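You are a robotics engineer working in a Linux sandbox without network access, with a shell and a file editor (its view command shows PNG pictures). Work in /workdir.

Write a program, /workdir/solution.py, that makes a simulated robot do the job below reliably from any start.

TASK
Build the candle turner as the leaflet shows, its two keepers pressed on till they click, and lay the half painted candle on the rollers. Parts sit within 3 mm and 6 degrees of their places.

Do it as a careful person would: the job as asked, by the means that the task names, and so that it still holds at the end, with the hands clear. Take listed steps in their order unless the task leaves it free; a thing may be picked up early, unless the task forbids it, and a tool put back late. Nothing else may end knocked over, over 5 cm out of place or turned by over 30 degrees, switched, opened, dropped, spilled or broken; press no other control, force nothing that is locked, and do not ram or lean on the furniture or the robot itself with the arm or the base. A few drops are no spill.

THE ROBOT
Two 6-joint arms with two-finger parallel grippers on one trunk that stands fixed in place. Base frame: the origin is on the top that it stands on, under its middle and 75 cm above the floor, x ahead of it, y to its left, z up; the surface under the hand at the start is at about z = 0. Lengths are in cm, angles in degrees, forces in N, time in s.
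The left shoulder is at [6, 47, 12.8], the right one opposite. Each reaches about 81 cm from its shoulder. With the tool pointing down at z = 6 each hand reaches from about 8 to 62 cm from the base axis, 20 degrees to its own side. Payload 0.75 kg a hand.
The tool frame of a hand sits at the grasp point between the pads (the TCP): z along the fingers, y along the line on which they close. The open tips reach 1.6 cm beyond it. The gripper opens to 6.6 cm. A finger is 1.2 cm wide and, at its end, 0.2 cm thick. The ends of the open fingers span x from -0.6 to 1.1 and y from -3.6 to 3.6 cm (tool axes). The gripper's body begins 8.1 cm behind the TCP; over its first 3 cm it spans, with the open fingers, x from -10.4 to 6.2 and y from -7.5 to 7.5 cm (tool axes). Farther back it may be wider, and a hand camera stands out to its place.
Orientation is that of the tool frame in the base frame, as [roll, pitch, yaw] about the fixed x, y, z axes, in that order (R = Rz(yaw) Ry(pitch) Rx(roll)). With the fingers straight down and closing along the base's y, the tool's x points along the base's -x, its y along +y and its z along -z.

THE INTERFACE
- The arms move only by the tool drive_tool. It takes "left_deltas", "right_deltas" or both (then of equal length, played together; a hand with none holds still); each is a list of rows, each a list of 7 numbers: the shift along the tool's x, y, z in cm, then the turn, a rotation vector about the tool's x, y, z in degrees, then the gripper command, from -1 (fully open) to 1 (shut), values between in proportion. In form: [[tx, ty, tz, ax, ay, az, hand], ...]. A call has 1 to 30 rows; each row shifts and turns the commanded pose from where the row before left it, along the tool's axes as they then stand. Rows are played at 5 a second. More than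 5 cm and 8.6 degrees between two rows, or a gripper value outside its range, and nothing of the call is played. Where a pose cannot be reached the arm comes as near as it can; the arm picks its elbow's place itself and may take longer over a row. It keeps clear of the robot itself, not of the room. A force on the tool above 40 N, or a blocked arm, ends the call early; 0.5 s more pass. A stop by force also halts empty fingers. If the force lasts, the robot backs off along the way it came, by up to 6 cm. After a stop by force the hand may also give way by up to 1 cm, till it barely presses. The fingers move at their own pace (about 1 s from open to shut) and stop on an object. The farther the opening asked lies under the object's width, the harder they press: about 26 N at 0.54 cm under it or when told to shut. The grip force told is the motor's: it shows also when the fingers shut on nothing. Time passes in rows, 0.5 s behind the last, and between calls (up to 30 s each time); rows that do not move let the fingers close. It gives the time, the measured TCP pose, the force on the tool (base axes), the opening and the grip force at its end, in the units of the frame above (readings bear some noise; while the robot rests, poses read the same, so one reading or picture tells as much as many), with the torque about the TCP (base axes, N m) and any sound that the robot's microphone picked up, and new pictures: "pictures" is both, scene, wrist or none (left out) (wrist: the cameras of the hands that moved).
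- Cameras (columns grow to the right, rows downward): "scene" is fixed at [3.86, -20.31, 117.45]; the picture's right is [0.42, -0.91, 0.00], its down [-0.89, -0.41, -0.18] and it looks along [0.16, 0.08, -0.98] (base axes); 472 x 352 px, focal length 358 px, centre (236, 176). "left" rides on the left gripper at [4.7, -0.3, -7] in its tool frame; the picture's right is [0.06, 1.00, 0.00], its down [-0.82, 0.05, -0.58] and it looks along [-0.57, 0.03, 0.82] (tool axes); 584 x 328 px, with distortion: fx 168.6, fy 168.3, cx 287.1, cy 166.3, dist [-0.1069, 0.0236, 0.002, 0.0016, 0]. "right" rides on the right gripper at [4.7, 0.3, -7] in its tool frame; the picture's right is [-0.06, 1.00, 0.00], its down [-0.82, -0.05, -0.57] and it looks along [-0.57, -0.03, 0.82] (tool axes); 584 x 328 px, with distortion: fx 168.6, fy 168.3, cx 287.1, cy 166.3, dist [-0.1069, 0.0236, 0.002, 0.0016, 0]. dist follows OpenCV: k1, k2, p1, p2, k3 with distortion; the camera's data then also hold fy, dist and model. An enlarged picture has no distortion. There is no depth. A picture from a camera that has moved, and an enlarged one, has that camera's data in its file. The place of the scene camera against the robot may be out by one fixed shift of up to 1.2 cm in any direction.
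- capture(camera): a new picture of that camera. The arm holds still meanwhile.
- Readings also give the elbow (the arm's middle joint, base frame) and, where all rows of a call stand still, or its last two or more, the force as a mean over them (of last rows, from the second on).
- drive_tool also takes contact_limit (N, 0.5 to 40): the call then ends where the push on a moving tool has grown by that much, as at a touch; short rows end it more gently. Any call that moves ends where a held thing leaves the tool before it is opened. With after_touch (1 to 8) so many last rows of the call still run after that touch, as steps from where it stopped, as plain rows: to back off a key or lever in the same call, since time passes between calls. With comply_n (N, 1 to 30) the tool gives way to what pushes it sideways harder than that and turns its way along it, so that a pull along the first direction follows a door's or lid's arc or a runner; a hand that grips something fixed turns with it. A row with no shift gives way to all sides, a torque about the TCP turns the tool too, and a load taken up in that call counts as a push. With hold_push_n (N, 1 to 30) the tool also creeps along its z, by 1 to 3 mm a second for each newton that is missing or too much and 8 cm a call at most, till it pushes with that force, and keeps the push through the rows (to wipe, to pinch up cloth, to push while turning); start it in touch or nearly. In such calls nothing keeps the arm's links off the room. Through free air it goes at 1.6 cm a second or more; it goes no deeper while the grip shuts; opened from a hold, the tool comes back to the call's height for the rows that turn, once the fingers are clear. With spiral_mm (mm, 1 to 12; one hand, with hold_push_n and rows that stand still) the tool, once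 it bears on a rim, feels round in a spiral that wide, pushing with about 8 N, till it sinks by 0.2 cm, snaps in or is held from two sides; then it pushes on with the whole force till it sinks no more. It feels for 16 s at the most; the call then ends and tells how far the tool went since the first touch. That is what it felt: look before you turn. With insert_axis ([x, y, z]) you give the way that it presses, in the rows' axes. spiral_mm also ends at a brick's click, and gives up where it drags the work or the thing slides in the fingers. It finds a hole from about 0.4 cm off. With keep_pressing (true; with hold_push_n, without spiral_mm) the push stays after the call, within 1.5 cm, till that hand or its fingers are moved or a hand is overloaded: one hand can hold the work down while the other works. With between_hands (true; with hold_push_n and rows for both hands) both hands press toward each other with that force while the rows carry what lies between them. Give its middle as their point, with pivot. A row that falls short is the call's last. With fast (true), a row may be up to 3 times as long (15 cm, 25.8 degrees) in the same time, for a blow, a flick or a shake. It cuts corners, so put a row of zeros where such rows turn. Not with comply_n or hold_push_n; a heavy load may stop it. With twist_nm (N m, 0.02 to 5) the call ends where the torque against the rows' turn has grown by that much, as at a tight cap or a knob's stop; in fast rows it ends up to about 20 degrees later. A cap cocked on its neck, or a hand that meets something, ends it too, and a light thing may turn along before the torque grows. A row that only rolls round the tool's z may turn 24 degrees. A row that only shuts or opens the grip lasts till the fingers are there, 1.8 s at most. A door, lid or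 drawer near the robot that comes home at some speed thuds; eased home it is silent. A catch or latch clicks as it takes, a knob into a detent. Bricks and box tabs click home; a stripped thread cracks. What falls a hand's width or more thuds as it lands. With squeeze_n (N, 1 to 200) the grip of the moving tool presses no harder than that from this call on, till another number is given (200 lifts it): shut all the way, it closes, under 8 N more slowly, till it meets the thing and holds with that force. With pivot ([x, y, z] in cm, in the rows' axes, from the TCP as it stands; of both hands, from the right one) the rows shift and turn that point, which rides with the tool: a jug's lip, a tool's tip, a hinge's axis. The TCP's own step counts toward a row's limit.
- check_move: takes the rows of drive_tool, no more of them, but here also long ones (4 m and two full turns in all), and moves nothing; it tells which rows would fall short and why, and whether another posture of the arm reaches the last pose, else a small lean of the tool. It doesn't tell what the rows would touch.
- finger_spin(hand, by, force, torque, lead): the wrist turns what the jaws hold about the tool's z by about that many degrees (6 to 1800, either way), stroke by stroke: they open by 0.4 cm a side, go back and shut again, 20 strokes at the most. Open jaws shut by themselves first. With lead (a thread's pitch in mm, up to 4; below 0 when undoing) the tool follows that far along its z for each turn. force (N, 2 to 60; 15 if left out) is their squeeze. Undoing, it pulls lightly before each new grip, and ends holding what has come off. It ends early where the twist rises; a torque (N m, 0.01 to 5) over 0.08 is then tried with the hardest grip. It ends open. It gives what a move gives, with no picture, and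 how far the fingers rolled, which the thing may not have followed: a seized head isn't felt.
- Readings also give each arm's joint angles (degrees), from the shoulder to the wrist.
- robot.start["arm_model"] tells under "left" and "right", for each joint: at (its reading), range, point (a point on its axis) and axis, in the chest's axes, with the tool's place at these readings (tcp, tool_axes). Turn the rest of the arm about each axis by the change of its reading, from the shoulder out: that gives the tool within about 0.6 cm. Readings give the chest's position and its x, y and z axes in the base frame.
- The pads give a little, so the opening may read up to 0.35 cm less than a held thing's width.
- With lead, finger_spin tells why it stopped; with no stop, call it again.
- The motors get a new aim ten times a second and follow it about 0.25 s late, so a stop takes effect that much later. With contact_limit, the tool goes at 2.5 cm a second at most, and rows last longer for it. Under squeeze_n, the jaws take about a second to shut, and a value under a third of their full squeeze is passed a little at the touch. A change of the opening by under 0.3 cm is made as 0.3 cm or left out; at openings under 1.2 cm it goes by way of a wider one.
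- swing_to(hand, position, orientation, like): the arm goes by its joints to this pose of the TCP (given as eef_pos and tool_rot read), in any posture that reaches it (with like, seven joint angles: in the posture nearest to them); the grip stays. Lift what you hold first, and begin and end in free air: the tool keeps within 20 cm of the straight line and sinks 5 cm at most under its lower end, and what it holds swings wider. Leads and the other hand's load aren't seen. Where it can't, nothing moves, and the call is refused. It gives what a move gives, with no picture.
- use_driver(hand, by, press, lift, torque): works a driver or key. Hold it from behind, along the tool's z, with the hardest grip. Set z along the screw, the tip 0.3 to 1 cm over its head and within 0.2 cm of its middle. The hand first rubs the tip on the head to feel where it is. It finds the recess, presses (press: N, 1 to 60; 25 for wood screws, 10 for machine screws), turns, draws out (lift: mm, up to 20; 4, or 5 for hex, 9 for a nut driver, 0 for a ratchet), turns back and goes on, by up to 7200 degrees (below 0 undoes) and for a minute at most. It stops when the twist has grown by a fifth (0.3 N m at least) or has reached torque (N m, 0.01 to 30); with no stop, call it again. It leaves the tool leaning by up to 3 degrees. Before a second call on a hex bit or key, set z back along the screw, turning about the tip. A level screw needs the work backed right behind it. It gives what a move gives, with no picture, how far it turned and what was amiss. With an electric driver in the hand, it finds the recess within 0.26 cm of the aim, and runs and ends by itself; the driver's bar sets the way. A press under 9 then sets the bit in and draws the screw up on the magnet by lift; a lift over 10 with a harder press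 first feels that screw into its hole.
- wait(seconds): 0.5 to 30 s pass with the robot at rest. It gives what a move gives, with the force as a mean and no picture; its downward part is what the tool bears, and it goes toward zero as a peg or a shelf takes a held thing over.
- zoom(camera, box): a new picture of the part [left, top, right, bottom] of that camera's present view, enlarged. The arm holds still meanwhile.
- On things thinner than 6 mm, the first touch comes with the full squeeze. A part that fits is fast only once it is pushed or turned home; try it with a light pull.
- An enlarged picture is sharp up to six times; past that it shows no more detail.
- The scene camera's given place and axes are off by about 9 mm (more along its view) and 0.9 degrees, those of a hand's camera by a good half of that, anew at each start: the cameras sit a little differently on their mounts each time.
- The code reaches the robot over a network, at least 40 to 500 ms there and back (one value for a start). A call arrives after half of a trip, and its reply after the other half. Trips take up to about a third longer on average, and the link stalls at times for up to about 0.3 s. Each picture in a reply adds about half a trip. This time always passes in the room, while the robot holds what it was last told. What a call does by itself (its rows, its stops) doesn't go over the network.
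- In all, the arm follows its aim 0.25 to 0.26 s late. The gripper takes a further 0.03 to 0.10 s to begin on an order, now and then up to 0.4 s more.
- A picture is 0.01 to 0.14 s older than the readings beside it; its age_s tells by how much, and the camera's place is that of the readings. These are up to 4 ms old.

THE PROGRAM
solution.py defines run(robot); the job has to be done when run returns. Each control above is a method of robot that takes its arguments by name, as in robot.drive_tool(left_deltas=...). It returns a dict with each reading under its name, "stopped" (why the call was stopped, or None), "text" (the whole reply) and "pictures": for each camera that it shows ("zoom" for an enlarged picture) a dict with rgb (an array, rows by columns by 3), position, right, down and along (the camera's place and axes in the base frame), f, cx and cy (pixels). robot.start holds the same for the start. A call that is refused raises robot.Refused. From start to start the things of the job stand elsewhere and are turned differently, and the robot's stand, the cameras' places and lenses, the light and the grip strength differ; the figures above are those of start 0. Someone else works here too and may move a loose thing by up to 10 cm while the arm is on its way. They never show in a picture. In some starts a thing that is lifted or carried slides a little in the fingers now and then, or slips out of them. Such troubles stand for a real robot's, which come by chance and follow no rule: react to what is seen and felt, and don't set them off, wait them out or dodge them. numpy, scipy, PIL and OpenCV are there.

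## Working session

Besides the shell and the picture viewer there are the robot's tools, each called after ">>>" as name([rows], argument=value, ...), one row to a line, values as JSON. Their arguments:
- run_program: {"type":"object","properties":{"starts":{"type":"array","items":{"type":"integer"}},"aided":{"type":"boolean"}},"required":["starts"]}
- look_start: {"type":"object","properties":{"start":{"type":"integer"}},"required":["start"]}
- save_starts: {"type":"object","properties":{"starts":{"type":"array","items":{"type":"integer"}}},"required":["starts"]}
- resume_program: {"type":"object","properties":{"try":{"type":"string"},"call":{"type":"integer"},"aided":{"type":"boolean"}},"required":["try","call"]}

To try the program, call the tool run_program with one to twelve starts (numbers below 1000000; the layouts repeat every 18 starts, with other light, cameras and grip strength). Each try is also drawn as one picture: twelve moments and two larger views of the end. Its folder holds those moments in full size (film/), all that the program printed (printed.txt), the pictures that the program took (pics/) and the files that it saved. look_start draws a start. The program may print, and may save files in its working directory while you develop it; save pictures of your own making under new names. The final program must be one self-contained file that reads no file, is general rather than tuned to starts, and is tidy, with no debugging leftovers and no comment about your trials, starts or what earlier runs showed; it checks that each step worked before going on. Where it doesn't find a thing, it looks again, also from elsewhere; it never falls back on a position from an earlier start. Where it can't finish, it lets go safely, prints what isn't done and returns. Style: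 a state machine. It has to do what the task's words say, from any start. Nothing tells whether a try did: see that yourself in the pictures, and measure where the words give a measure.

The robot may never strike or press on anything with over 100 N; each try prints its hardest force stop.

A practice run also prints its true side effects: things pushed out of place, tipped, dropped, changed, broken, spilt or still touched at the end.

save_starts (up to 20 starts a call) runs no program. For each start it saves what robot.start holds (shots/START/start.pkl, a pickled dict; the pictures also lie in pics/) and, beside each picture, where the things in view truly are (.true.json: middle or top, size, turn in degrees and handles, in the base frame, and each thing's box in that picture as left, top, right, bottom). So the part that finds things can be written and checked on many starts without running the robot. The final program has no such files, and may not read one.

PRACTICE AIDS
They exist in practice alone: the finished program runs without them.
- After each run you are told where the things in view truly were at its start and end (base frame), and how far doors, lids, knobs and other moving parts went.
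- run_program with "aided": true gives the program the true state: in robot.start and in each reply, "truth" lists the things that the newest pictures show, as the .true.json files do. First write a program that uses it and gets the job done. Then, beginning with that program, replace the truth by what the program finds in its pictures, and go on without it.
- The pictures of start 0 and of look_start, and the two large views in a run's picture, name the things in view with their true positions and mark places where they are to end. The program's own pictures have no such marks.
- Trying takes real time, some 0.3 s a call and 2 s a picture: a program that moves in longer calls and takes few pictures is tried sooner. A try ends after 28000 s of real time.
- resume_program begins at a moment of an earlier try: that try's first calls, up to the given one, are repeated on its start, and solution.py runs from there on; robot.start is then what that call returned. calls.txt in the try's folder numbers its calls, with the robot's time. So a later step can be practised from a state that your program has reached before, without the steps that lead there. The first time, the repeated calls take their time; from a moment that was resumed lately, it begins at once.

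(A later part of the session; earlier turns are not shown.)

>>> run_program(starts=[72,74,75,79,82,85,88,89], aided=true)

```text
start 72: the program ran to its end; ended at 387 s after 229 calls; force stops 0; side effects: none; picture: runs/024_start72/film.png
truly, at the start (base frame, cm): end post middle [38.0, 1.0, 4.4], turned -90.0 degrees; end post middle [38.0, -34.0, 4.4], turned -90.0 degrees; plain roller middle [29.0, 7.5, 3.0], turned -180.0 degrees; drive roller middle [23.0, 7.1, 3.0], turned 2.0 degrees; hand rest middle [12.1, -28.9, 1.5], turned -79.0 degrees; half painted candle middle [29.0, -41.1, 2.8], turned 0.0 degrees; lacquer pot middle [11.4, -6.9, 1.8], turned -60.0 degrees; axle keeper middle [32.5, 8.0, 1.7], turned -8.0 degrees; axle keeper middle [46.0, -47.0, 1.7], turned -15.0 degrees; tea towel middle [37.2, 45.0, 0.3], its own corners [[48.6, 61.7, 0.1], [48.1, 61.5, 0.3], [48.2, 60.9, 0.4], [48.2, 60.4, 0.6]], 26% lying open; turner base middle [33.0, -16.5, 2.6], turned -90.0 degrees; turner kit board middle [33.5, -16.5, 1.5], turned -90.0 degrees; turner leaflet middle [62.0, -16.5, 13.3], turned -90.0 degrees
truly, at the end (base frame, cm): end post middle [34.4, -8.0, 5.0], turned -90.0 degrees; end post middle [34.4, -25.0, 5.0], turned -90.0 degrees; plain roller middle [35.5, -16.5, 6.6], turned 180.0 degrees; drive roller middle [33.3, -17.4, 6.6], turned 0.0 degrees; hand rest middle [29.0, -14.0, 4.2], turned -90.0 degrees; half painted candle middle [34.4, -16.7, 8.2], turned 0.0 degrees; lacquer pot middle [28.9, -25.2, 3.3], turned -65.0 degrees; axle keeper middle [34.4, -8.0, 8.5], turned -90.0 degrees; axle keeper middle [34.4, -25.0, 8.5], turned -91.0 degrees; tea towel middle [37.2, 45.0, 0.3],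 its own corners [[48.6, 61.7, 0.1], [48.1, 61.5, 0.3], [48.2, 60.9, 0.4], [48.2, 60.4, 0.6]], 26% lying open; turner base middle [32.9, -16.5, 2.6], turned -90.0 degrees; turner kit board middle [33.5, -16.5, 1.5], turned -90.0 degrees
retries ['DROP candle 0.50', 'candle:find']

start 74: the program ran to its end; ended at 249 s after 118 calls; force stops 0; side effects: none; picture: runs/024_start74/film.png
truly, at the start (base frame, cm): end post middle [43.0, 6.0, 4.4], turned -90.0 degrees; end post middle [43.0, -29.0, 4.4], turned -90.0 degrees; plain roller middle [34.1, 12.5, 3.0], turned 180.0 degrees; drive roller middle [28.0, 12.1, 3.0], turned 2.0 degrees; hand rest middle [11.3, -2.5, 1.5], turned 123.0 degrees; half painted candle middle [33.9, -36.1, 2.8], turned 0.0 degrees; lacquer pot middle [26.0, -2.9, 2.7], turned -64.0 degrees; axle keeper middle [45.9, 19.6, 1.7], turned 121.0 degrees; axle keeper middle [41.4, -41.4, 1.7], turned 93.0 degrees; turner base middle [38.0, -11.5, 2.6], turned -90.0 degrees; turner kit board middle [38.5, -11.5, 1.5], turned -90.0 degrees; turner leaflet middle [67.0, -11.5, 13.3], turned -90.0 degrees
truly, at the end (base frame, cm): end post middle [39.1, 6.4, 2.1], turned 180.0 degrees; end post middle [39.4, -20.0, 5.0], turned -90.0 degrees; plain roller middle [34.1, 12.5, 3.0], turned 180.0 degrees; drive roller middle [27.9, 12.1, 3.0], turned 0.0 degrees; hand rest middle [11.3, -2.5, 1.5], turned 123.0 degrees; half painted candle middle [33.9, -36.1, 2.8], turned 0.0 degrees; lacquer pot middle [26.0, -2.9, 2.7], turned -64.0 degrees; axle keeper middle [45.9, 19.6, 1.7], turned 121.0 degrees; axle keeper middle [41.4, -41.4, 1.7], turned 93.0 degrees; tea towel middle [42.2, 50.0, 0.3],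 its own corners [[53.6, 66.7, 0.1], [53.1, 66.5, 0.3], [53.2, 65.8, 0.4], [53.2, 65.4, 0.6]], 26% lying open
Not done: left post
Not done: drive roller
Not done: plain roller
Not done: right keeper
Not done: left keeper
Not done: hand rest
Not done: lacquer pot
Not done: candle
retries ['right post:bring', 'DROP left post 0.25', 'left post:find', 'left post:find', 'left post:find', 'left post:find', 'left post:prepare', 'left post:find', 'left post:prepare', 'left post:find', 'left post:prepare', 'left post:find', 'left post:prepare']

start 75: the program ran to its end; ended at 459 s after 311 calls; force stops 0; side effects: none; picture: runs/024_start75/film.png
truly, at the start (base frame, cm): end post middle [43.0, 6.0, 4.4], turned -90.0 degrees; end post middle [43.0, -29.0, 4.4], turned -90.0 degrees; plain roller middle [34.0, 12.5, 3.0], turned -180.0 degrees; drive roller middle [27.9, 12.1, 3.0], turned 0.0 degrees; hand rest middle [19.6, -12.2, 2.2], turned 49.0 degrees; half painted candle middle [34.0, -36.1, 2.8], turned 0.0 degrees; lacquer pot middle [15.8, -29.0, 1.8], turned 124.0 degrees; axle keeper middle [39.5, 14.9, 1.7], turned 95.0 degrees; axle keeper middle [48.3, -40.9, 1.7], turned 49.0 degrees; turner base middle [38.0, -11.5, 2.6], turned -90.0 degrees; turner kit board middle [38.5, -11.5, 1.5], turned -90.0 degrees; turner leaflet middle [67.0, -11.5, 13.3], turned -90.0 degrees
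truly, at the end (base frame, cm): end post middle [39.4, -3.0, 5.0], turned 90.0 degrees; end post middle [39.5, -20.0, 5.0], turned -90.0 degrees; plain roller middle [40.5, -11.4, 6.6], turned -180.0 degrees; drive roller middle [38.3, -12.4, 6.6], turned 0.0 degrees; hand rest middle [34.0, -9.0, 4.2], turned 90.0 degrees; half painted candle middle [39.4, -11.7, 8.2], turned 0.0 degrees; lacquer pot middle [33.9, -20.2, 3.3], turned 62.0 degrees; axle keeper middle [39.4, -3.0, 8.5], turned -90.0 degrees; axle keeper middle [39.5, -20.0, 8.5], turned 90.0 degrees; tea towel middle [42.1, 50.0, 0.3], its own corners [[53.6, 66.7, 0.1], [53.1, 66.5, 0.3], [53.2, 65.9, 0.4], [53.2, 65.4, 0.6]], 26% lying open
retries ['DROP left post 0.75', 'left post:find', 'DROP drive roller 0.25', 'drive roller:find', 'left keeper:find', 'DROP lacquer pot 0.50', 'lacquer pot:find', 'DROP candle 0.50', 'candle:find']

start 79: the program ran to its end; ended at 168 s after 115 calls; force stops 0; side effects: none; picture: runs/024_start79/film.png
truly, at the start (base frame, cm): end post middle [43.0, 6.0, 4.4], turned -90.0 degrees; end post middle [43.0, -29.0, 4.4], turned -90.0 degrees; plain roller middle [34.0, 12.5, 3.0], turned -180.0 degrees; drive roller middle [28.0, 12.1, 3.0], turned 2.0 degrees; hand rest middle [13.9, -12.9, 1.5], turned 107.0 degrees; half painted candle middle [34.0, -36.1, 2.8], turned 0.0 degrees; lacquer pot middle [22.4, -31.1, 2.7], turned -66.0 degrees; axle keeper middle [49.3, 20.3, 1.7], turned -123.0 degrees; axle keeper middle [51.2, -34.8, 1.7], turned -63.0 degrees; tea towel middle [42.1, 50.0, 0.3], its own corners [[53.6, 66.7, 0.1], [53.1, 66.5, 0.3], [53.2, 65.9, 0.4], [53.2, 65.4, 0.6]], 26% lying open; turner base middle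 [38.0, -11.5, 2.6], turned -90.0 degrees; turner kit board middle [38.5, -11.5, 1.5], turned -90.0 degrees; turner leaflet middle [67.0, -11.5, 13.3], turned -90.0 degrees
truly, at the end (base frame, cm): end post middle [43.0, 6.0, 4.4], turned -90.0 degrees; end post middle [40.5, -23.9, 2.9], turned -90.0 degrees; plain roller middle [34.0, 12.5, 3.0], turned -180.0 degrees; drive roller middle [27.9, 12.1, 3.0], turned 0.0 degrees; hand rest middle [13.9, -12.9, 1.5], turned 107.0 degrees; half painted candle middle [34.0, -36.1, 2.8], turned 0.0 degrees; lacquer pot middle [22.4, -31.1, 2.7], turned -66.0 degrees; axle keeper middle [49.3, 20.3, 1.7], turned -123.0 degrees; axle keeper middle [51.2, -34.8, 1.7], turned -63.0 degrees; tea towel middle [42.1, 50.0, 0.3], its own corners [[53.6, 66.7, 0.1], [53.1, 66.5, 0.3], [53.2, 65.9, 0.4], [53.2, 65.4, 0.6]], 26% lying open
Not done: right post
Not done: left post
Not done: drive roller
Not done: plain roller
Not done: right keeper
Not done: left keeper
Not done: hand rest
Not done: lacquer pot
Not done: candle
retries ['DROP right post 0.50', 'right post:find', 'right post:find', 'right post:find', 'right post:find', 'right post:find', 'right post:find', 'right post:prepare', 'right post:find', 'right post:find', 'right post:find', 'right post:find', 'right post:prepare', 'right post:find', 'right post:choose']

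start 82: the program ran to its end; ended at 767 s after 417 calls; force stops 0; side effects: none; picture: runs/024_start82/film.png
truly, at the start (base frame, cm): end post middle [43.0, 6.0, 4.4], turned -90.0 degrees; end post middle [43.0, -29.0, 4.4], turned -90.0 degrees; plain roller middle [34.0, 12.5, 3.0], turned -180.0 degrees; drive roller middle [28.0, 12.1, 3.0], turned 2.0 degrees; hand rest middle [17.5, 4.2, 2.1], turned -20.0 degrees; half painted candle middle [34.0, -36.1, 2.8], turned 0.0 degrees; lacquer pot middle [23.9, -19.7, 2.7], turned -84.0 degrees; axle keeper middle [40.5, 22.7, 1.7], turned -95.0 degrees; axle keeper middle [40.7, -40.8, 1.7], turned -17.0 degrees; turner base middle [38.0, -11.5, 2.6], turned -90.0 degrees; turner kit board middle [38.5, -11.5, 1.5], turned -90.0 degrees; turner leaflet middle [67.0, -11.5, 13.3], turned -90.0 degrees
truly, at the end (base frame, cm): end post middle [39.6, -3.0, 5.0], turned 90.0 degrees; end post middle [39.5, -20.0, 5.0], turned -90.0 degrees; plain roller middle [40.6, -11.4, 6.6], turned 0.0 degrees; drive roller middle [38.4, -12.5, 6.6], turned 180.0 degrees; hand rest middle [17.4, 4.2, 2.1], turned -20.0 degrees; half painted candle middle [34.0, -36.1, 2.8], turned 0.0 degrees; lacquer pot middle [23.9, -19.7, 2.7], turned -84.0 degrees; axle keeper middle [48.9, -12.5, 1.7], turned 115.0 degrees; axle keeper middle [39.5, -20.0, 8.5], turned -91.0 degrees; tea towel middle [42.1, 50.0, 0.3], its own corners [[53.6, 66.7, 0.1], [53.1, 66.5, 0.3], [53.2, 65.9, 0.4], [53.2, 65.4, 0.6]], 26% lying open
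Not done: left keeper
Not done: hand rest
Not done: lacquer pot
Not done: candle
retries ['DROP drive roller 0.00', 'drive roller:find', 'DROP right keeper 0.50', 'right keeper:find', 'DROP left keeper 0.50', 'left keeper:find', 'left keeper:bring', 'left keeper:bring', 'left keeper:bring', 'left keeper:put_back', 'left keeper:bring', 'left keeper:bring', 'left keeper:bring', 'left keeper:put_back', 'left keeper:bring', 'left keeper:bring', 'left keeper:bring', 'left keeper:put_back']

start 85: the program ran to its end; ended at 530 s after 353 calls; force stops 0; side effects: none; picture: runs/024_start85/film.png
truly, at the start (base frame, cm): end post middle [43.0, 1.0, 4.4], turned -90.0 degrees; end post middle [43.0, -34.0, 4.4], turned -90.0 degrees; plain roller middle [34.0, 7.5, 3.0], turned -180.0 degrees; drive roller middle [28.0, 7.1, 3.0], turned 2.0 degrees; hand rest middle [15.7, -0.6, 1.5], turned 50.0 degrees; half painted candle middle [34.0, -41.1, 2.8], turned 0.0 degrees; lacquer pot middle [30.0, -40.6, 2.7], turned 178.0 degrees; axle keeper middle [44.1, 18.0, 1.7], turned -176.0 degrees; axle keeper middle [47.5, -42.7, 1.7], turned -103.0 degrees; tea towel middle [42.2, 45.0, 0.3], its own corners [[53.6, 61.7, 0.1], [53.1, 61.5, 0.3], [53.2, 60.9, 0.4], [53.2, 60.4, 0.6]], 26% lying open; turner base middle [38.0, -16.5, 2.6], turned -90.0 degrees; turner kit board middle [38.5, -16.5, 1.5], turned -90.0 degrees
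truly, at the end (base frame, cm): end post middle [39.6, -7.9, 5.0], turned -90.0 degrees; end post middle [39.5, -25.0, 5.0], turned -90.0 degrees; plain roller middle [40.7, -16.3, 6.6], turned 180.0 degrees; drive roller middle [38.4, -17.4, 6.6], turned 0.0 degrees; hand rest middle [34.1, -13.9, 4.2], turned 90.0 degrees; half painted candle middle [39.6, -16.8, 8.2], turned 2.0 degrees; lacquer pot middle [34.1, -25.2, 3.3], turned 179.0 degrees; axle keeper middle [39.6, -7.9, 8.5], turned 90.0 degrees; axle keeper middle [39.5, -25.0, 8.5], turned -90.0 degrees; tea towel middle [42.2, 45.0, 0.3], its own corners [[53.6, 61.7, 0.1], [53.1, 61.5, 0.3], [53.2, 60.9, 0.4], [53.2, 60.4, 0.6]], 26% lying open; turner base middle [38.1, -16.5, 2.6], turned -90.0 degrees; turner kit board middle [38.5, -16.5, 1.5], turned -90.0 degrees
retries ['left post:bring', 'left post:bring', 'left post:bring', 'left post:put_back', 'left post:bring', 'DROP drive roller 0.25', 'drive roller:find', 'drive roller:find', 'right keeper:bring']

start 88: the program ran to its end; ended at 488 s after 311 calls; force stops 0; side effects: none; picture: runs/024_start88/film.png
truly, at the start (base frame, cm): end post middle [43.0, 6.0, 4.4], turned -90.0 degrees; end post middle [43.0, -29.0, 4.4], turned -90.0 degrees; plain roller middle [34.0, 12.5, 3.0], turned -180.0 degrees; drive roller middle [28.0, 12.1, 3.0], turned 2.0 degrees; hand rest middle [21.8, -10.1, 2.4], turned 177.0 degrees; half painted candle middle [34.0, -36.1, 2.8], turned 0.0 degrees; lacquer pot middle [24.1, -41.2, 2.7], turned 141.0 degrees; axle keeper middle [40.2, 17.8, 1.7], turned 150.0 degrees; axle keeper middle [41.6, -45.5, 1.7], turned 1.0 degrees; tea towel middle [42.1, 50.0, 0.3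], its own corners [[53.6, 66.7, 0.1], [53.1, 66.5, 0.3], [53.2, 65.9, 0.4], [53.2, 65.4, 0.6]], 26% lying open; turner base middle [38.0, -11.5, 2.6], turned -90.0 degrees; turner kit board middle [38.5, -11.5, 1.5], turned -90.0 degrees
truly, at the end (base frame, cm): end post middle [39.4, -3.0, 5.0], turned 90.0 degrees; end post middle [39.4, -20.0, 5.0], turned -90.0 degrees; plain roller middle [40.5, -11.7, 6.6], turned 180.0 degrees; drive roller middle [38.3, -12.5, 6.6], turned 180.0 degrees; hand rest middle [33.9, -9.1, 4.2], turned -90.0 degrees; half painted candle middle [39.4, -11.8, 8.2], turned 1.0 degrees; lacquer pot middle [33.9, -20.3, 3.3], turned 120.0 degrees; axle keeper middle [39.4, -3.0, 8.5], turned 90.0 degrees; axle keeper middle [39.4, -20.0, 8.5], turned -90.0 degrees; tea towel middle [42.1, 50.0, 0.3], its own corners [[53.6, 66.7, 0.1], [53.1, 66.5, 0.3], [53.2, 65.9, 0.4], [53.2, 65.4, 0.6]], 26% lying open
retries ['right post:bring', 'DROP drive roller 0.50', 'drive roller:find', 'DROP plain roller 0.00', 'plain roller:find', 'DROP lacquer pot 0.50', 'lacquer pot:find']

start 89: the program ran to its end; ended at 457 s after 299 calls; force stops 0; side effects: none; picture: runs/024_start89/film.png
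truly, at the start (base frame, cm): end post middle [38.0, 1.0, 4.4], turned -90.0 degrees; end post middle [38.0, -34.0, 4.4], turned -90.0 degrees; plain roller middle [29.0, 7.5, 3.0], turned -180.0 degrees; drive roller middle [23.0, 7.1, 3.0], turned 2.0 degrees; hand rest middle [13.2, -9.5, 2.0], turned -59.0 degrees; half painted candle middle [29.0, -41.1, 2.8], turned 0.0 degrees; lacquer pot middle [17.6, -32.1, 2.7], turned 88.0 degrees; axle keeper middle [36.4, 15.2, 1.7], turned 169.0 degrees; axle keeper middle [47.4, -42.6, 1.7], turned 135.0 degrees; tea towel middle [37.2, 45.0, 0.3], its own corners [[48.6, 61.7, 0.1], [48.1, 61.5, 0.3], [48.2, 60.9, 0.4], [48.2, 60.4, 0.6]], 26% lying open; turner base middle [33.0, -16.5, 2.6], turned -90.0 degrees; turner kit board middle [33.5, -16.5, 1.5], turned -90.0 degrees
truly, at the end (base frame, cm): end post middle [34.5, -8.0, 5.0], turned 90.0 degrees; end post middle [34.5, -25.0, 5.0], turned -90.0 degrees; plain roller middle [35.6, -16.4, 6.6], turned -180.0 degrees; drive roller middle [33.4, -17.4, 6.6], turned 0.0 degrees; hand rest middle [29.0, -14.0, 4.2], turned -90.0 degrees; half painted candle middle [34.5, -16.7, 8.3], turned 0.0 degrees; lacquer pot middle [29.1, -25.3, 3.3], turned 58.0 degrees; axle keeper middle [34.5, -8.0, 8.5], turned -90.0 degrees; axle keeper middle [34.5, -25.0, 8.5], turned 90.0 degrees; tea towel middle [37.2, 45.0, 0.3], its own corners [[48.6, 61.7, 0.1], [48.1, 61.5, 0.3], [48.2, 60.9, 0.4], [48.2, 60.4, 0.6]], 26% lying open; turner base middle [33.0, -16.5, 2.6], turned -90.0 degrees; turner kit board middle [33.5, -16.5, 1.5], turned -90.0 degrees
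retries ['DROP drive roller 0.75', 'drive roller:find', 'drive roller:find', 'DROP left keeper 0.50', 'left keeper:find', 'DROP hand rest 0.00', 'hand rest:find']
```

```bash
cd /workdir && ls && wc -l src/*.py && cat build.sh
```

```text
__pycache__
build.sh
calib1.py
calib2.py
calib3.py
dbg.py
dev.py
dev_old.py
exp0.py
exp1.py
exp2.py
exp3.py
exp4.py
exp5.py
exp6.py
geom.py
kin1.py
kin2.py
mont.py
pics
replay.py
runs
shots
solution.py
src
start0
tmp
tr.sh
   72 src/a_head.py
  202 src/b_solids.py
  197 src/c_models.py
  260 src/d_vision.py
   63 src/e_kin.py
  285 src/f_arm.py
   70 src/g_scene.py
  156 src/h_search.py
  137 src/i_plan.py
  504 src/j_machine.py
 1946 total
#!/bin/bash
# usage: build.sh [dev [tail]]   (no argument: the final program)
cd /workdir; if [ -z "$1" ]; then cat src/*.py > solution.py; else shift; cat src/*.py dev.py "$@" > solution.py; fi
python3 -m py_compile solution.py
```

```bash
cd /workdir && cat src/j_machine.py
```

```text
# ----------------------------------------------------------------------------- the job


class Part(Body):
    """A part of the kit; T is None while its place isn't known."""

    def __init__(self, kind):
        super().__init__(kind.shape, None)
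        self.kind, self.misses = kind, []
        self.seated = self.tumbled = self.lost = False


class Dropped(Exception):
    """The part has left the fingers."""


class Builder:
    """The state machine. Each state is a method that returns the next state."""

    PATIENCE = 16

    def __init__(self, robot):
        self.arms = {side: Arm(robot, side) for side in ("left", "right")}
        self.scene = SceneCamera(robot)
        self.steps = leaflet()
        self.parts = [Part(step.kind) for step in self.steps]
        self.base = Body(BASE, np.eye(4))
        self.kit = [Body(BOARD, np.eye(4)), self.base]
        self.stand = Body(STAND, np.eye(4))
        self.board = Ground(self.kit)
        self.arm = self.step = self.part = self.hold = self.target = None
        self.ready, self.holding = set(), False

    def run(self):
        state = self.set_up
        while state:
            try:
                state = state()
            except Dropped:
                state = self.recover

    def retry(self, state, weight=1):
        """The state to go on with after a setback, unless the step has had too many."""
        self.step.setbacks += weight
        if self.step.setbacks < self.PATIENCE:
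            return state
        return self.put_back if self.holding else self.finish

    # ---- what is where

    def others(self):
        """Everything that is known, but for the part in work."""
        return [*self.kit, self.stand] + [p for p in self.parts if p.T is not None and p is not self.part]

    def everything(self):
        lying = self.part is not None and self.part.T is not None and not self.holding
        return self.others() + [self.part] * lying

    def ground(self):
        return Ground([p for p in self.others() if isinstance(p, Part) and p.seated] + [self.stand], self.board)

    @property
    def load(self):
        return Body(self.part.shape, self.arm.tool @ self.hold.grip)

    def look(self, at, zoom=1.3):
        """A picture from the working hand, its pose corrected against the kit."""
        arm = self.arm
        view = arm.picture(zoom, at)
        if self.holding:
            view.load = [Body(self.part.shape, inv(arm.mount) @ self.hold.grip)]
        arm.cast = balance(view, self.everything())
        arm.calibrate(view, self.kit, self.everything())
        return view

    def overview(self):
        """Enlarged pictures of the whole workplace from the scene camera."""
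        spots = [np.array([x, y, 1.0]) for x in (-18, 6) for y in (-26, 1, 28)]
        views = [self.scene.picture(self.scene.zoom_for(40, p), p) for p in spots]
        for view in views:
            view.limbs = [Body(b.shape, inv(view.T) @ b.T) for arm in self.arms.values() for b in arm.limbs()]
        return views

    def seek(self, views):
        """Searches the views for the part in work; true if it is found."""
        part = self.part
        T, quality = search(part.kind, views, self.others(), self.ground(), part.kind.hypotheses(part.tumbled), part.misses)
        part.T = T if quality > (0.2 if part.lost else 0.5) else None
        return part.T is not None

    def seek_below(self):
        return self.seek([self.look(apply(self.arm.tool, [2, 0, 8]), 1.0)])

    # ---- moves

    def travel(self, goal):
        """Takes the working hand up, across and down to a pose, no higher than it has to."""
        arm, start = self.arm, self.arm.tool
        points = np.r_[PALM[::2], finger_points(max(arm.jaw, arm.opening))[::2]]
        if self.holding:
            points = np.r_[points, apply(self.hold.grip, self.part.kind.hull)]
        bodies = self.everything()
        for level in min(start[2, 3], goal[2, 3]) + np.arange(0, 20, 1.5):
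            a, b = (shifted(T, max(level - T[2, 3], 0) * EZ) for T in (start, goal))
            poses = [a] + [arm.true(q) for q in arm.route(a, b, 2.5)]
            swept = np.concatenate([apply(T, points) for T in poses])
            if clearance(swept, bodies) > 1.6 and swept[:, 2].min() > 5.2:
                break
        arm.move(*([a, b] if a[2, 3] > start[2, 3] + 0.01 else [b]))
        self.check_hold()
        if b[2, 3] > goal[2, 3] + 0.01:
            self.move(goal, pace=1.8)

    def move(self, goal, pace=1.0, **options):
        reply = self.arm.move(goal, pace=pace, **options)
        self.check_hold()
        return reply

    def rise(self, height, pace=1.3):
        self.move(shifted(self.arm.tool, height * EZ), pace)
        if not self.arm.synced:
            self.arm.sync()

    def check_hold(self):
        if self.holding and self.arm.opening < self.hold.width - 0.6:
            raise Dropped

    def park(self):
        if self.arm:
            self.travel(self.arm.stand @ self.arm.park)
            self.arm = None

    def use(self, arm):
        """Makes an arm the working one; on its first use it learns where it truly is."""
        if arm is not self.arm:
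            self.park()
            self.arm = arm
        if arm.side in self.ready:
            return
        spots = {"right": [((-6, -10, 16), 0, 10), ((-3, 2, 14), 40, 10), ((-2, -6, 13), -10, -5)],
                 "left": [((-6, 20, 17), -30, 10), ((-3, 16, 16), -60, 20), ((-8, 18, 14), -20, 15)]}[arm.side]
        good, mounted = 0, False
        for spot in spots * 2:
            self.travel(tool_pose(*spot))
            mounted = mounted or arm.find_mount()
            good += self.look(apply(arm.tool, [2, 0, 8])).sure
            if good == 3:
                break
        self.ready.add(arm.side)

    def down_to(self, height, pace=0.3, free=False):
        """Lowers the part toward a height over its target and tells where it has got to from there."""
        self.move(self.hold.tool_for(shifted(self.target, height * EZ)), pace=pace, free=free)
        return gap(self.load.T, self.target)[:3]

    def feel_round(self):
        """Has the part, which stands on a rim, feel for the way in."""
        arm = self.arm
        arm.drive([arm.aim] * 3, hold_push_n=8, spiral_mm=4, insert_axis=(-arm.tool[2, :3]).tolist())
        self.check_hold()
        arm.sync()

    def bear_down(self, tool, forces):
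        """Pushes harder and harder at a pose of the tool till there is a click or it sinks too far."""
        arm, aim = self.arm, tool
        for force in forces:
            drift = gap(arm.tool, tool, TIP)
            if arm.clicks or drift[2] < -0.35:
                break
            aim = nudged(aim, -0.6 * drift * [1, 1, 0, 1, 1, 1], apply(tool, TIP))
            arm.push(aim, force)
            self.check_hold()

    def let_go(self):
        """Opens the fingers as far as there is room, and draws them off the part."""
        arm, hold = self.arm, self.hold
        self.part.T, self.holding = self.load.T, False
        arm.grip(hold.width + max(room_to_open(hold, self.part.kind, self.part.T, self.others()), 0.6))
        if arm.opening < arm.jaw - 0.25:
            arm.grip(hold.width + 0.1)
        self.rise_clear()

    def rise_clear(self):
        """Lifts the empty hand till its fingers have room to open wide, and opens them."""
        points = apply(self.arm.tool, finger_points(0, 2.2, 4.4, OPEN))
        heights = (h for h in np.arange(1, 9, 0.5) if clearance(points + h * EZ, self.everything()) > 0.6)
        self.rise(next(heights, 9), 0.7)
        self.arm.jaw = OPEN
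        self.rise(2.5)

    def look_at_load(self):
        return self.look(self.load.centre, 1.0 if self.part.shape.size > 6 else 1.4)

    def feel_load(self, view, margin):
        """Finds from a picture whether the part has slid or turned in the fingers.

        A change is believed where it fits better by the margin.
        """
        tool = view.T @ inv(self.arm.mount)
        held = Body(self.part.shape, tool @ self.hold.grip)
        pinch, axes = apply(tool, PINCH), np.kron(np.eye(2), tool[:3, :3])
        bodies, view.load = self.others(), []
        colours = Evidence(view, bodies)
        area = len(colours.cover(held)) + 50

        def fit_with(slide, twist, reach, guess=np.zeros(6)):
            doubt = np.diag([slide, 0.03, slide, *np.array([0.15, 1, 0.15]) * twist * RAD]) ** 2
            fit = match([view], [held], bodies, axes @ doubt @ axes.T, pinch, reach=reach, guess=axes @ guess)
            fit.merit += 0.5 * colours.cover(Body(held.shape, fit.move @ held.T)).sum() / area
            return fit

        fit = prefer([fit_with(0.005, 0.05, [4]), fit_with(0.1, 2, [10, 6, 4])], margin)
        if fit.found < 0.85:
            starts = [np.array([x, 0, z, 0, a * RAD, 0]) for x, z, a in
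                      [(0, 0, a) for a in (0, -7, 7, -15, 15, -25, 25)] + [(-0.7, 0, 0), (0.7, 0, 0), (0, 0.6, 0)]]
            wide = max((fit_with(0.6, 12, [14, 7, 4], start) for start in starts), key=lambda f: f.merit)
            fit = prefer([fit, wide], 0.08)
        if fit.found > 0.35:
            self.hold.grip = inv(tool) @ fit.move @ held.T
        view.load = [Body(held.shape, inv(self.arm.mount) @ self.hold.grip)]
        return fit.found

    def find_seat(self, view):
        """Finds from a picture where the base, which has some play, and with it the seat truly is."""
        others = [b for b in self.others() if b is not self.base]
        fit = match([view], [Body(BASE, np.eye(4))], others, [0.08, 0.08, 0.01, 1e-4, 1e-4, 0.3 * RAD],
                    np.zeros(3), reach=(6, 4))
        if fit.found > 0.5:
            self.base.T = fit.move
        self.target = self.base.T @ self.seat

    def find_pins(self, view):
        """Moves the target with the post under it, which may lean in its slot."""
        post = self.step.on.part
        upright = Body(post.shape, self.base.T @ self.step.on.seat)
        others = [b for b in self.others() if b is not post]
        fit = match([view], [upright], others, [0.04, 0.03, 0.01, 1.5 * RAD, 0.3 * RAD, 0.4 * RAD],
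                    upright.T[:3, 3], reach=(8, 5, 4))
        if fit.found > 0.5:
            post.T = fit.move @ upright.T
            self.target = fit.move @ self.target

    def miss(self, T):
        """How far a pose of the part is from its seat: sideways, upward, and in degrees."""
        kind, seat = self.part.kind, self.base.T @ self.step.seat
        d = apply(T, kind.shape.centre) - apply(seat, kind.shape.centre)
        if kind.spin is None:
            off = min(angle(T, S) for S in kind.alike(seat))
        else:
            along = (T[:3, :3] @ kind.spin) @ kind.spin
            off = np.arccos(min(abs(along) if kind.twin else along, 1)) / RAD
        return np.linalg.norm(d[:2]), d[2], off

    # ---- states

    def set_up(self):
        """Takes both hands out of the scene camera's way."""
        for arm in self.arms.values():
            arm.sync()
            arm.move(arm.park)
        return self.survey

    def survey(self):
        """Finds the kit and takes stock of the loose parts."""
        kit = self.scene.find_kit(self.kit)
        if kit is None:
            print("The kit's board could not be found.")
            return self.put_back if self.holding else self.finish
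        for arm in self.arms.values():
            arm.move_frame(inv(kit) @ inv(self.stand.T))
        self.stand.T = inv(kit)
        held = self.part if self.holding else None
        loose = sorted((p for p in self.parts if not p.seated and p is not held), key=lambda p: -p.shape.size)
        for part in loose:
            part.T = None
        views = self.overview()
        for self.part in loose:
            self.seek(views)
        self.part = held
        return self.bring if held else self.choose

    def reorient(self):
        """The kit isn't where it was: clears the view for a new survey."""
        self.rise(5)
        self.travel(self.arm.stand @ self.arm.park)
        return self.retry(self.survey, 2)

    def choose(self):
        """Takes up the first step that is still open, once all parts have been looked for."""
        self.step = next((s for s in self.steps if s.part is None), None)
        if self.step is None:
            return self.finish
        home = self.step.seat[:3, 3] * [1, 3, 1]
        loose = sorted((p for p in self.parts if p.kind is self.step.kind and not p.seated),
                       key=lambda p: np.inf if p.T is None else np.linalg.norm(p.centre - home))
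        self.part = next((p for p in self.parts if p.T is None and not p.lost), loose[0])
        return self.find if self.part.T is None else self.prepare

    def find(self):
        """Looks for the part: from where the hand is, from the scene camera, then from several places."""
        part = self.part
        part.T = None
        if self.arm and self.seek_below():
            return self.choose
        self.park()
        if self.seek(self.overview()):
            return self.choose
        for side, spots in (("right", [(-2, -24), (-4, 0), (-20, -8)]), ("left", [(-4, 26), (-20, 24)])):
            self.use(self.arms[side])
            for x, y in spots:
                self.travel(tool_pose((x, y, 20), 0, 5))
                if self.seek_below():
                    return self.choose
        part.misses, part.tumbled, part.lost = [], True, True
        return self.retry(self.choose, 4)

    def prepare(self):
        """Decides how to take the part and where to."""
        way = plan(self.step, self.part.T, self.arms, self.others())
        if way is None:
            self.part.misses.append(self.part.centre)
            self.arms["right"].barred = []
            return self.retry(self.find, 2)
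        self.hold, self.target, self.final = way
        self.seat = self.target
        return self.approach

    def approach(self):
        """Brings the open hand over the part and makes sure of its place."""
        part, hold = self.part, self.hold
        self.use(hold.arm)
        self.arm.jaw = OPEN
        self.travel(shifted(hold.tool_for(part.T), 7 * EZ))
        ground, planned = self.ground(), part.T
        for height in (2.5, 0):
            view = self.look(part.centre)
            if view.astray:
                return self.reorient
            T, found = refine(part.kind, part.T, [view], self.others(), ground, 0.25 + 0.14 * height)
            if found < (0.35 if part.misses else 0.55):
                if height == 0:
                    self.rise(6)
                self.arm.grip(OPEN)
                part.misses.append(part.centre)
                return self.retry(self.find)
            part.T = T
            if np.linalg.norm(gap(T, planned)[:3]) > 1.5 or angle(T, planned) > 15:
                return self.retry(self.prepare)
            self.arm.jaw = hold.opening
            self.move(shifted(hold.tool_for(part.T), height * EZ), pace=1.2 if height else 0.8)
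        return self.grasp

    def grasp(self):
        """Shuts the fingers on the part and lifts it."""
        arm, hold = self.arm, self.hold
        if arm.tool[2, 3] < hold.tool_for(self.part.T)[2, 3] + 0.45:
            arm.grip(0, rows=3)
            if -0.45 < arm.opening - hold.width < 0.3:
                off = gap(inv(arm.tool) @ self.part.T, hold.grip, apply(inv(hold.grip), PINCH))
                hold.grip = nudged(hold.grip, off * [1, 0, 1, 0, 1, 0], PINCH)
                self.holding = True
                self.rise(2.5)
                return self.bring if self.final else self.set_down
            arm.grip(hold.opening)
        arm.barred.append(hold.tool_for(self.part.T))
        self.rise_clear()
        return self.retry(self.find)

    def put_back(self):
        """Picks a free place for a part that won't go in, so that it can be taken afresh."""
        kind, hold, bodies = self.part.kind, self.hold, self.others()
        places, drawbacks = resting_places(kind, self.load.T, 0, bodies, self.arm)
        order = np.argsort(drawbacks + strain(self.arm, hold.tool_for(np.array(places))))
        roomy = (i for i in order[:50] if room_to_open(hold, kind, shifted(places[i], 0.1 * EZ), bodies))
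        self.target = places[next(roomy, order[0])]
        return self.set_down

    def set_down(self):
        """Puts the part down at a place from which it can be taken better."""
        self.travel(self.hold.tool_for(shifted(self.target, 2.5 * EZ)))
        self.feel_load(self.look_at_load(), 0.04)
        self.down_to(0.6, 0.6, free=True)
        self.down_to(-0.1)
        self.let_go()
        self.part.T = self.board.settle(self.part.kind, self.part.T)
        return self.retry(self.prepare)

    def bring(self):
        """Brings the part over its seat and lines it up by sight."""
        step = self.step
        aside = self.hold.tool_for(shifted(self.target, step.aside + (step.entry + 2) * EZ))
        self.travel(self.arm.within_reach(aside))
        view = self.look_at_load()
        if view.astray:
            return self.reorient
        self.feel_load(view, -0.05 if step.tries % 2 else 0.04)
        self.find_seat(view)
        if step.on:
            self.find_pins(view)
        spare = gap(self.load.T, self.target)[2] - step.entry
        if spare < 1:
            self.rise(1.5 - spare)
        self.down_to(step.entry + 1.0, 0.7, free=True)
        view = self.look_at_load()
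        self.feel_load(view, 0.1)
        if not step.on:
            self.find_seat(view)
        for height in (0.55, 0.45, 0.35, 0.3, 0.25):
            if np.linalg.norm(self.down_to(step.entry + height, free=True)[:2]) < 0.06 + 0.1 * (step.drop > 0):
                break
        return self.insert

    def sink(self):
        """Lowers the part into its seat by stages. False as soon as it stays behind."""
        step = self.step
        floor = step.drop or -0.15
        now = min(gap(self.load.T, self.target)[2], step.entry)
        for height in np.unique(np.maximum(now - np.array([0.45, 0.85, 2]), floor))[::-1]:
            if self.down_to(height)[2] > max(height, 0) + 0.3:
                return False
        return True

    def insert(self):
        """Lowers the part into its seat, feeling for the way in where that is needed."""
        step = self.step
        self.arm.clicks = 0
        home = self.sink()
        if not home and step.firm:
            self.bear_down(self.hold.tool_for(shifted(self.target, 0.2 * EZ)), [step.firm])
            home = gap(self.load.T, self.target)[2] < 0.4
        if not home and step.tries >= step.feel:
            self.feel_round()
            home = self.arm.clicks > 0 or self.sink()
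        if home and step.on:
            self.bear_down(self.hold.tool_for(self.target), (7, 11, 15, 19))
            step.clicked = self.arm.clicks > 0
            self.target = shifted(self.base.T @ self.seat, gap(self.load.T, self.target)[2] * EZ)
            self.down_to(0)
        else:
            self.feel_load(self.look_at_load(), 0.08)
            sideways, high, off = self.miss(self.load.T)
            if not home or high > step.drop + 0.4 or off > 3.5:
                self.rise(step.entry + 0.8 - high, 0.6)
                step.tries += 1
                return self.retry(self.bring if step.tries % 4 else self.put_back)
        self.let_go()
        return self.check

    def check(self):
        """Looks whether the part sits in its place."""
        part, step = self.part, self.step
        views, above = [], self.arm.tool
        for aside in ((0, 0, 0), (-4, 3, 2), (1, -4, 2)):
            if views:
                self.move(self.arm.within_reach(shifted(above, aside)), 1.5)
            views.append(self.look(part.centre, 1.0 if part.shape.size > 6 else 1.4))
            self.find_seat(views[-1])
            body = Body(part.shape, self.target)
            fit = match(views, [body], self.others(), [0.3, 0.3, 0.15, 2 * RAD, 2 * RAD, 2 * RAD], body.centre,
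                        reach=(10, 6, 4))
            part.T = fit.move @ body.T
            sideways, high, off = self.miss(part.T)
            if fit.found > 0.4 and sideways < 0.45 and abs(high) < 0.3 and off < 4:
                if step.on and not step.clicked:
                    return self.retry(self.press)
                part.T, part.seated, step.part = self.target, True, part
                return self.choose
        if step.on and fit.found > 0.4 and sideways < 0.45 and off < 8:
            return self.retry(self.press, 2)
        return self.retry(self.prepare if fit.found > 0.6 else self.find)

    def press(self):
        """Presses a keeper home with the tips of the shut fingers."""
        arm, step = self.arm, self.step
        top = self.hold.tool_for(self.target)
        top = shifted(top, apply(self.target, (0, 0, self.part.shape.high[2])) - apply(top, TIP))
        arm.grip(0.2, rows=3)
        self.move(shifted(top, 1.0 * EZ))
        self.move(shifted(top, 0.3 * EZ), 0.3)
        self.move(shifted(top, -0.1 * EZ), 0.3, free=False)
        arm.clicks = 0
        self.bear_down(top, (10, 16, 22, 28))
        step.presses += 1
        step.clicked = arm.clicks > 0 or step.presses >= 3
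        self.rise_clear()
        return self.check

    def recover(self):
        """After a drop: clears the hand and has the part looked for."""
        self.holding = False
        self.part.T, self.part.tumbled = None, True
        self.arm.grip(OPEN)
        self.rise(5)
        return self.retry(self.find)

    def finish(self):
        self.park()
        for step in self.steps:
            if step.part is None:
                print("Not done:", step.name)


def run(robot):
    Builder(robot).run()
```

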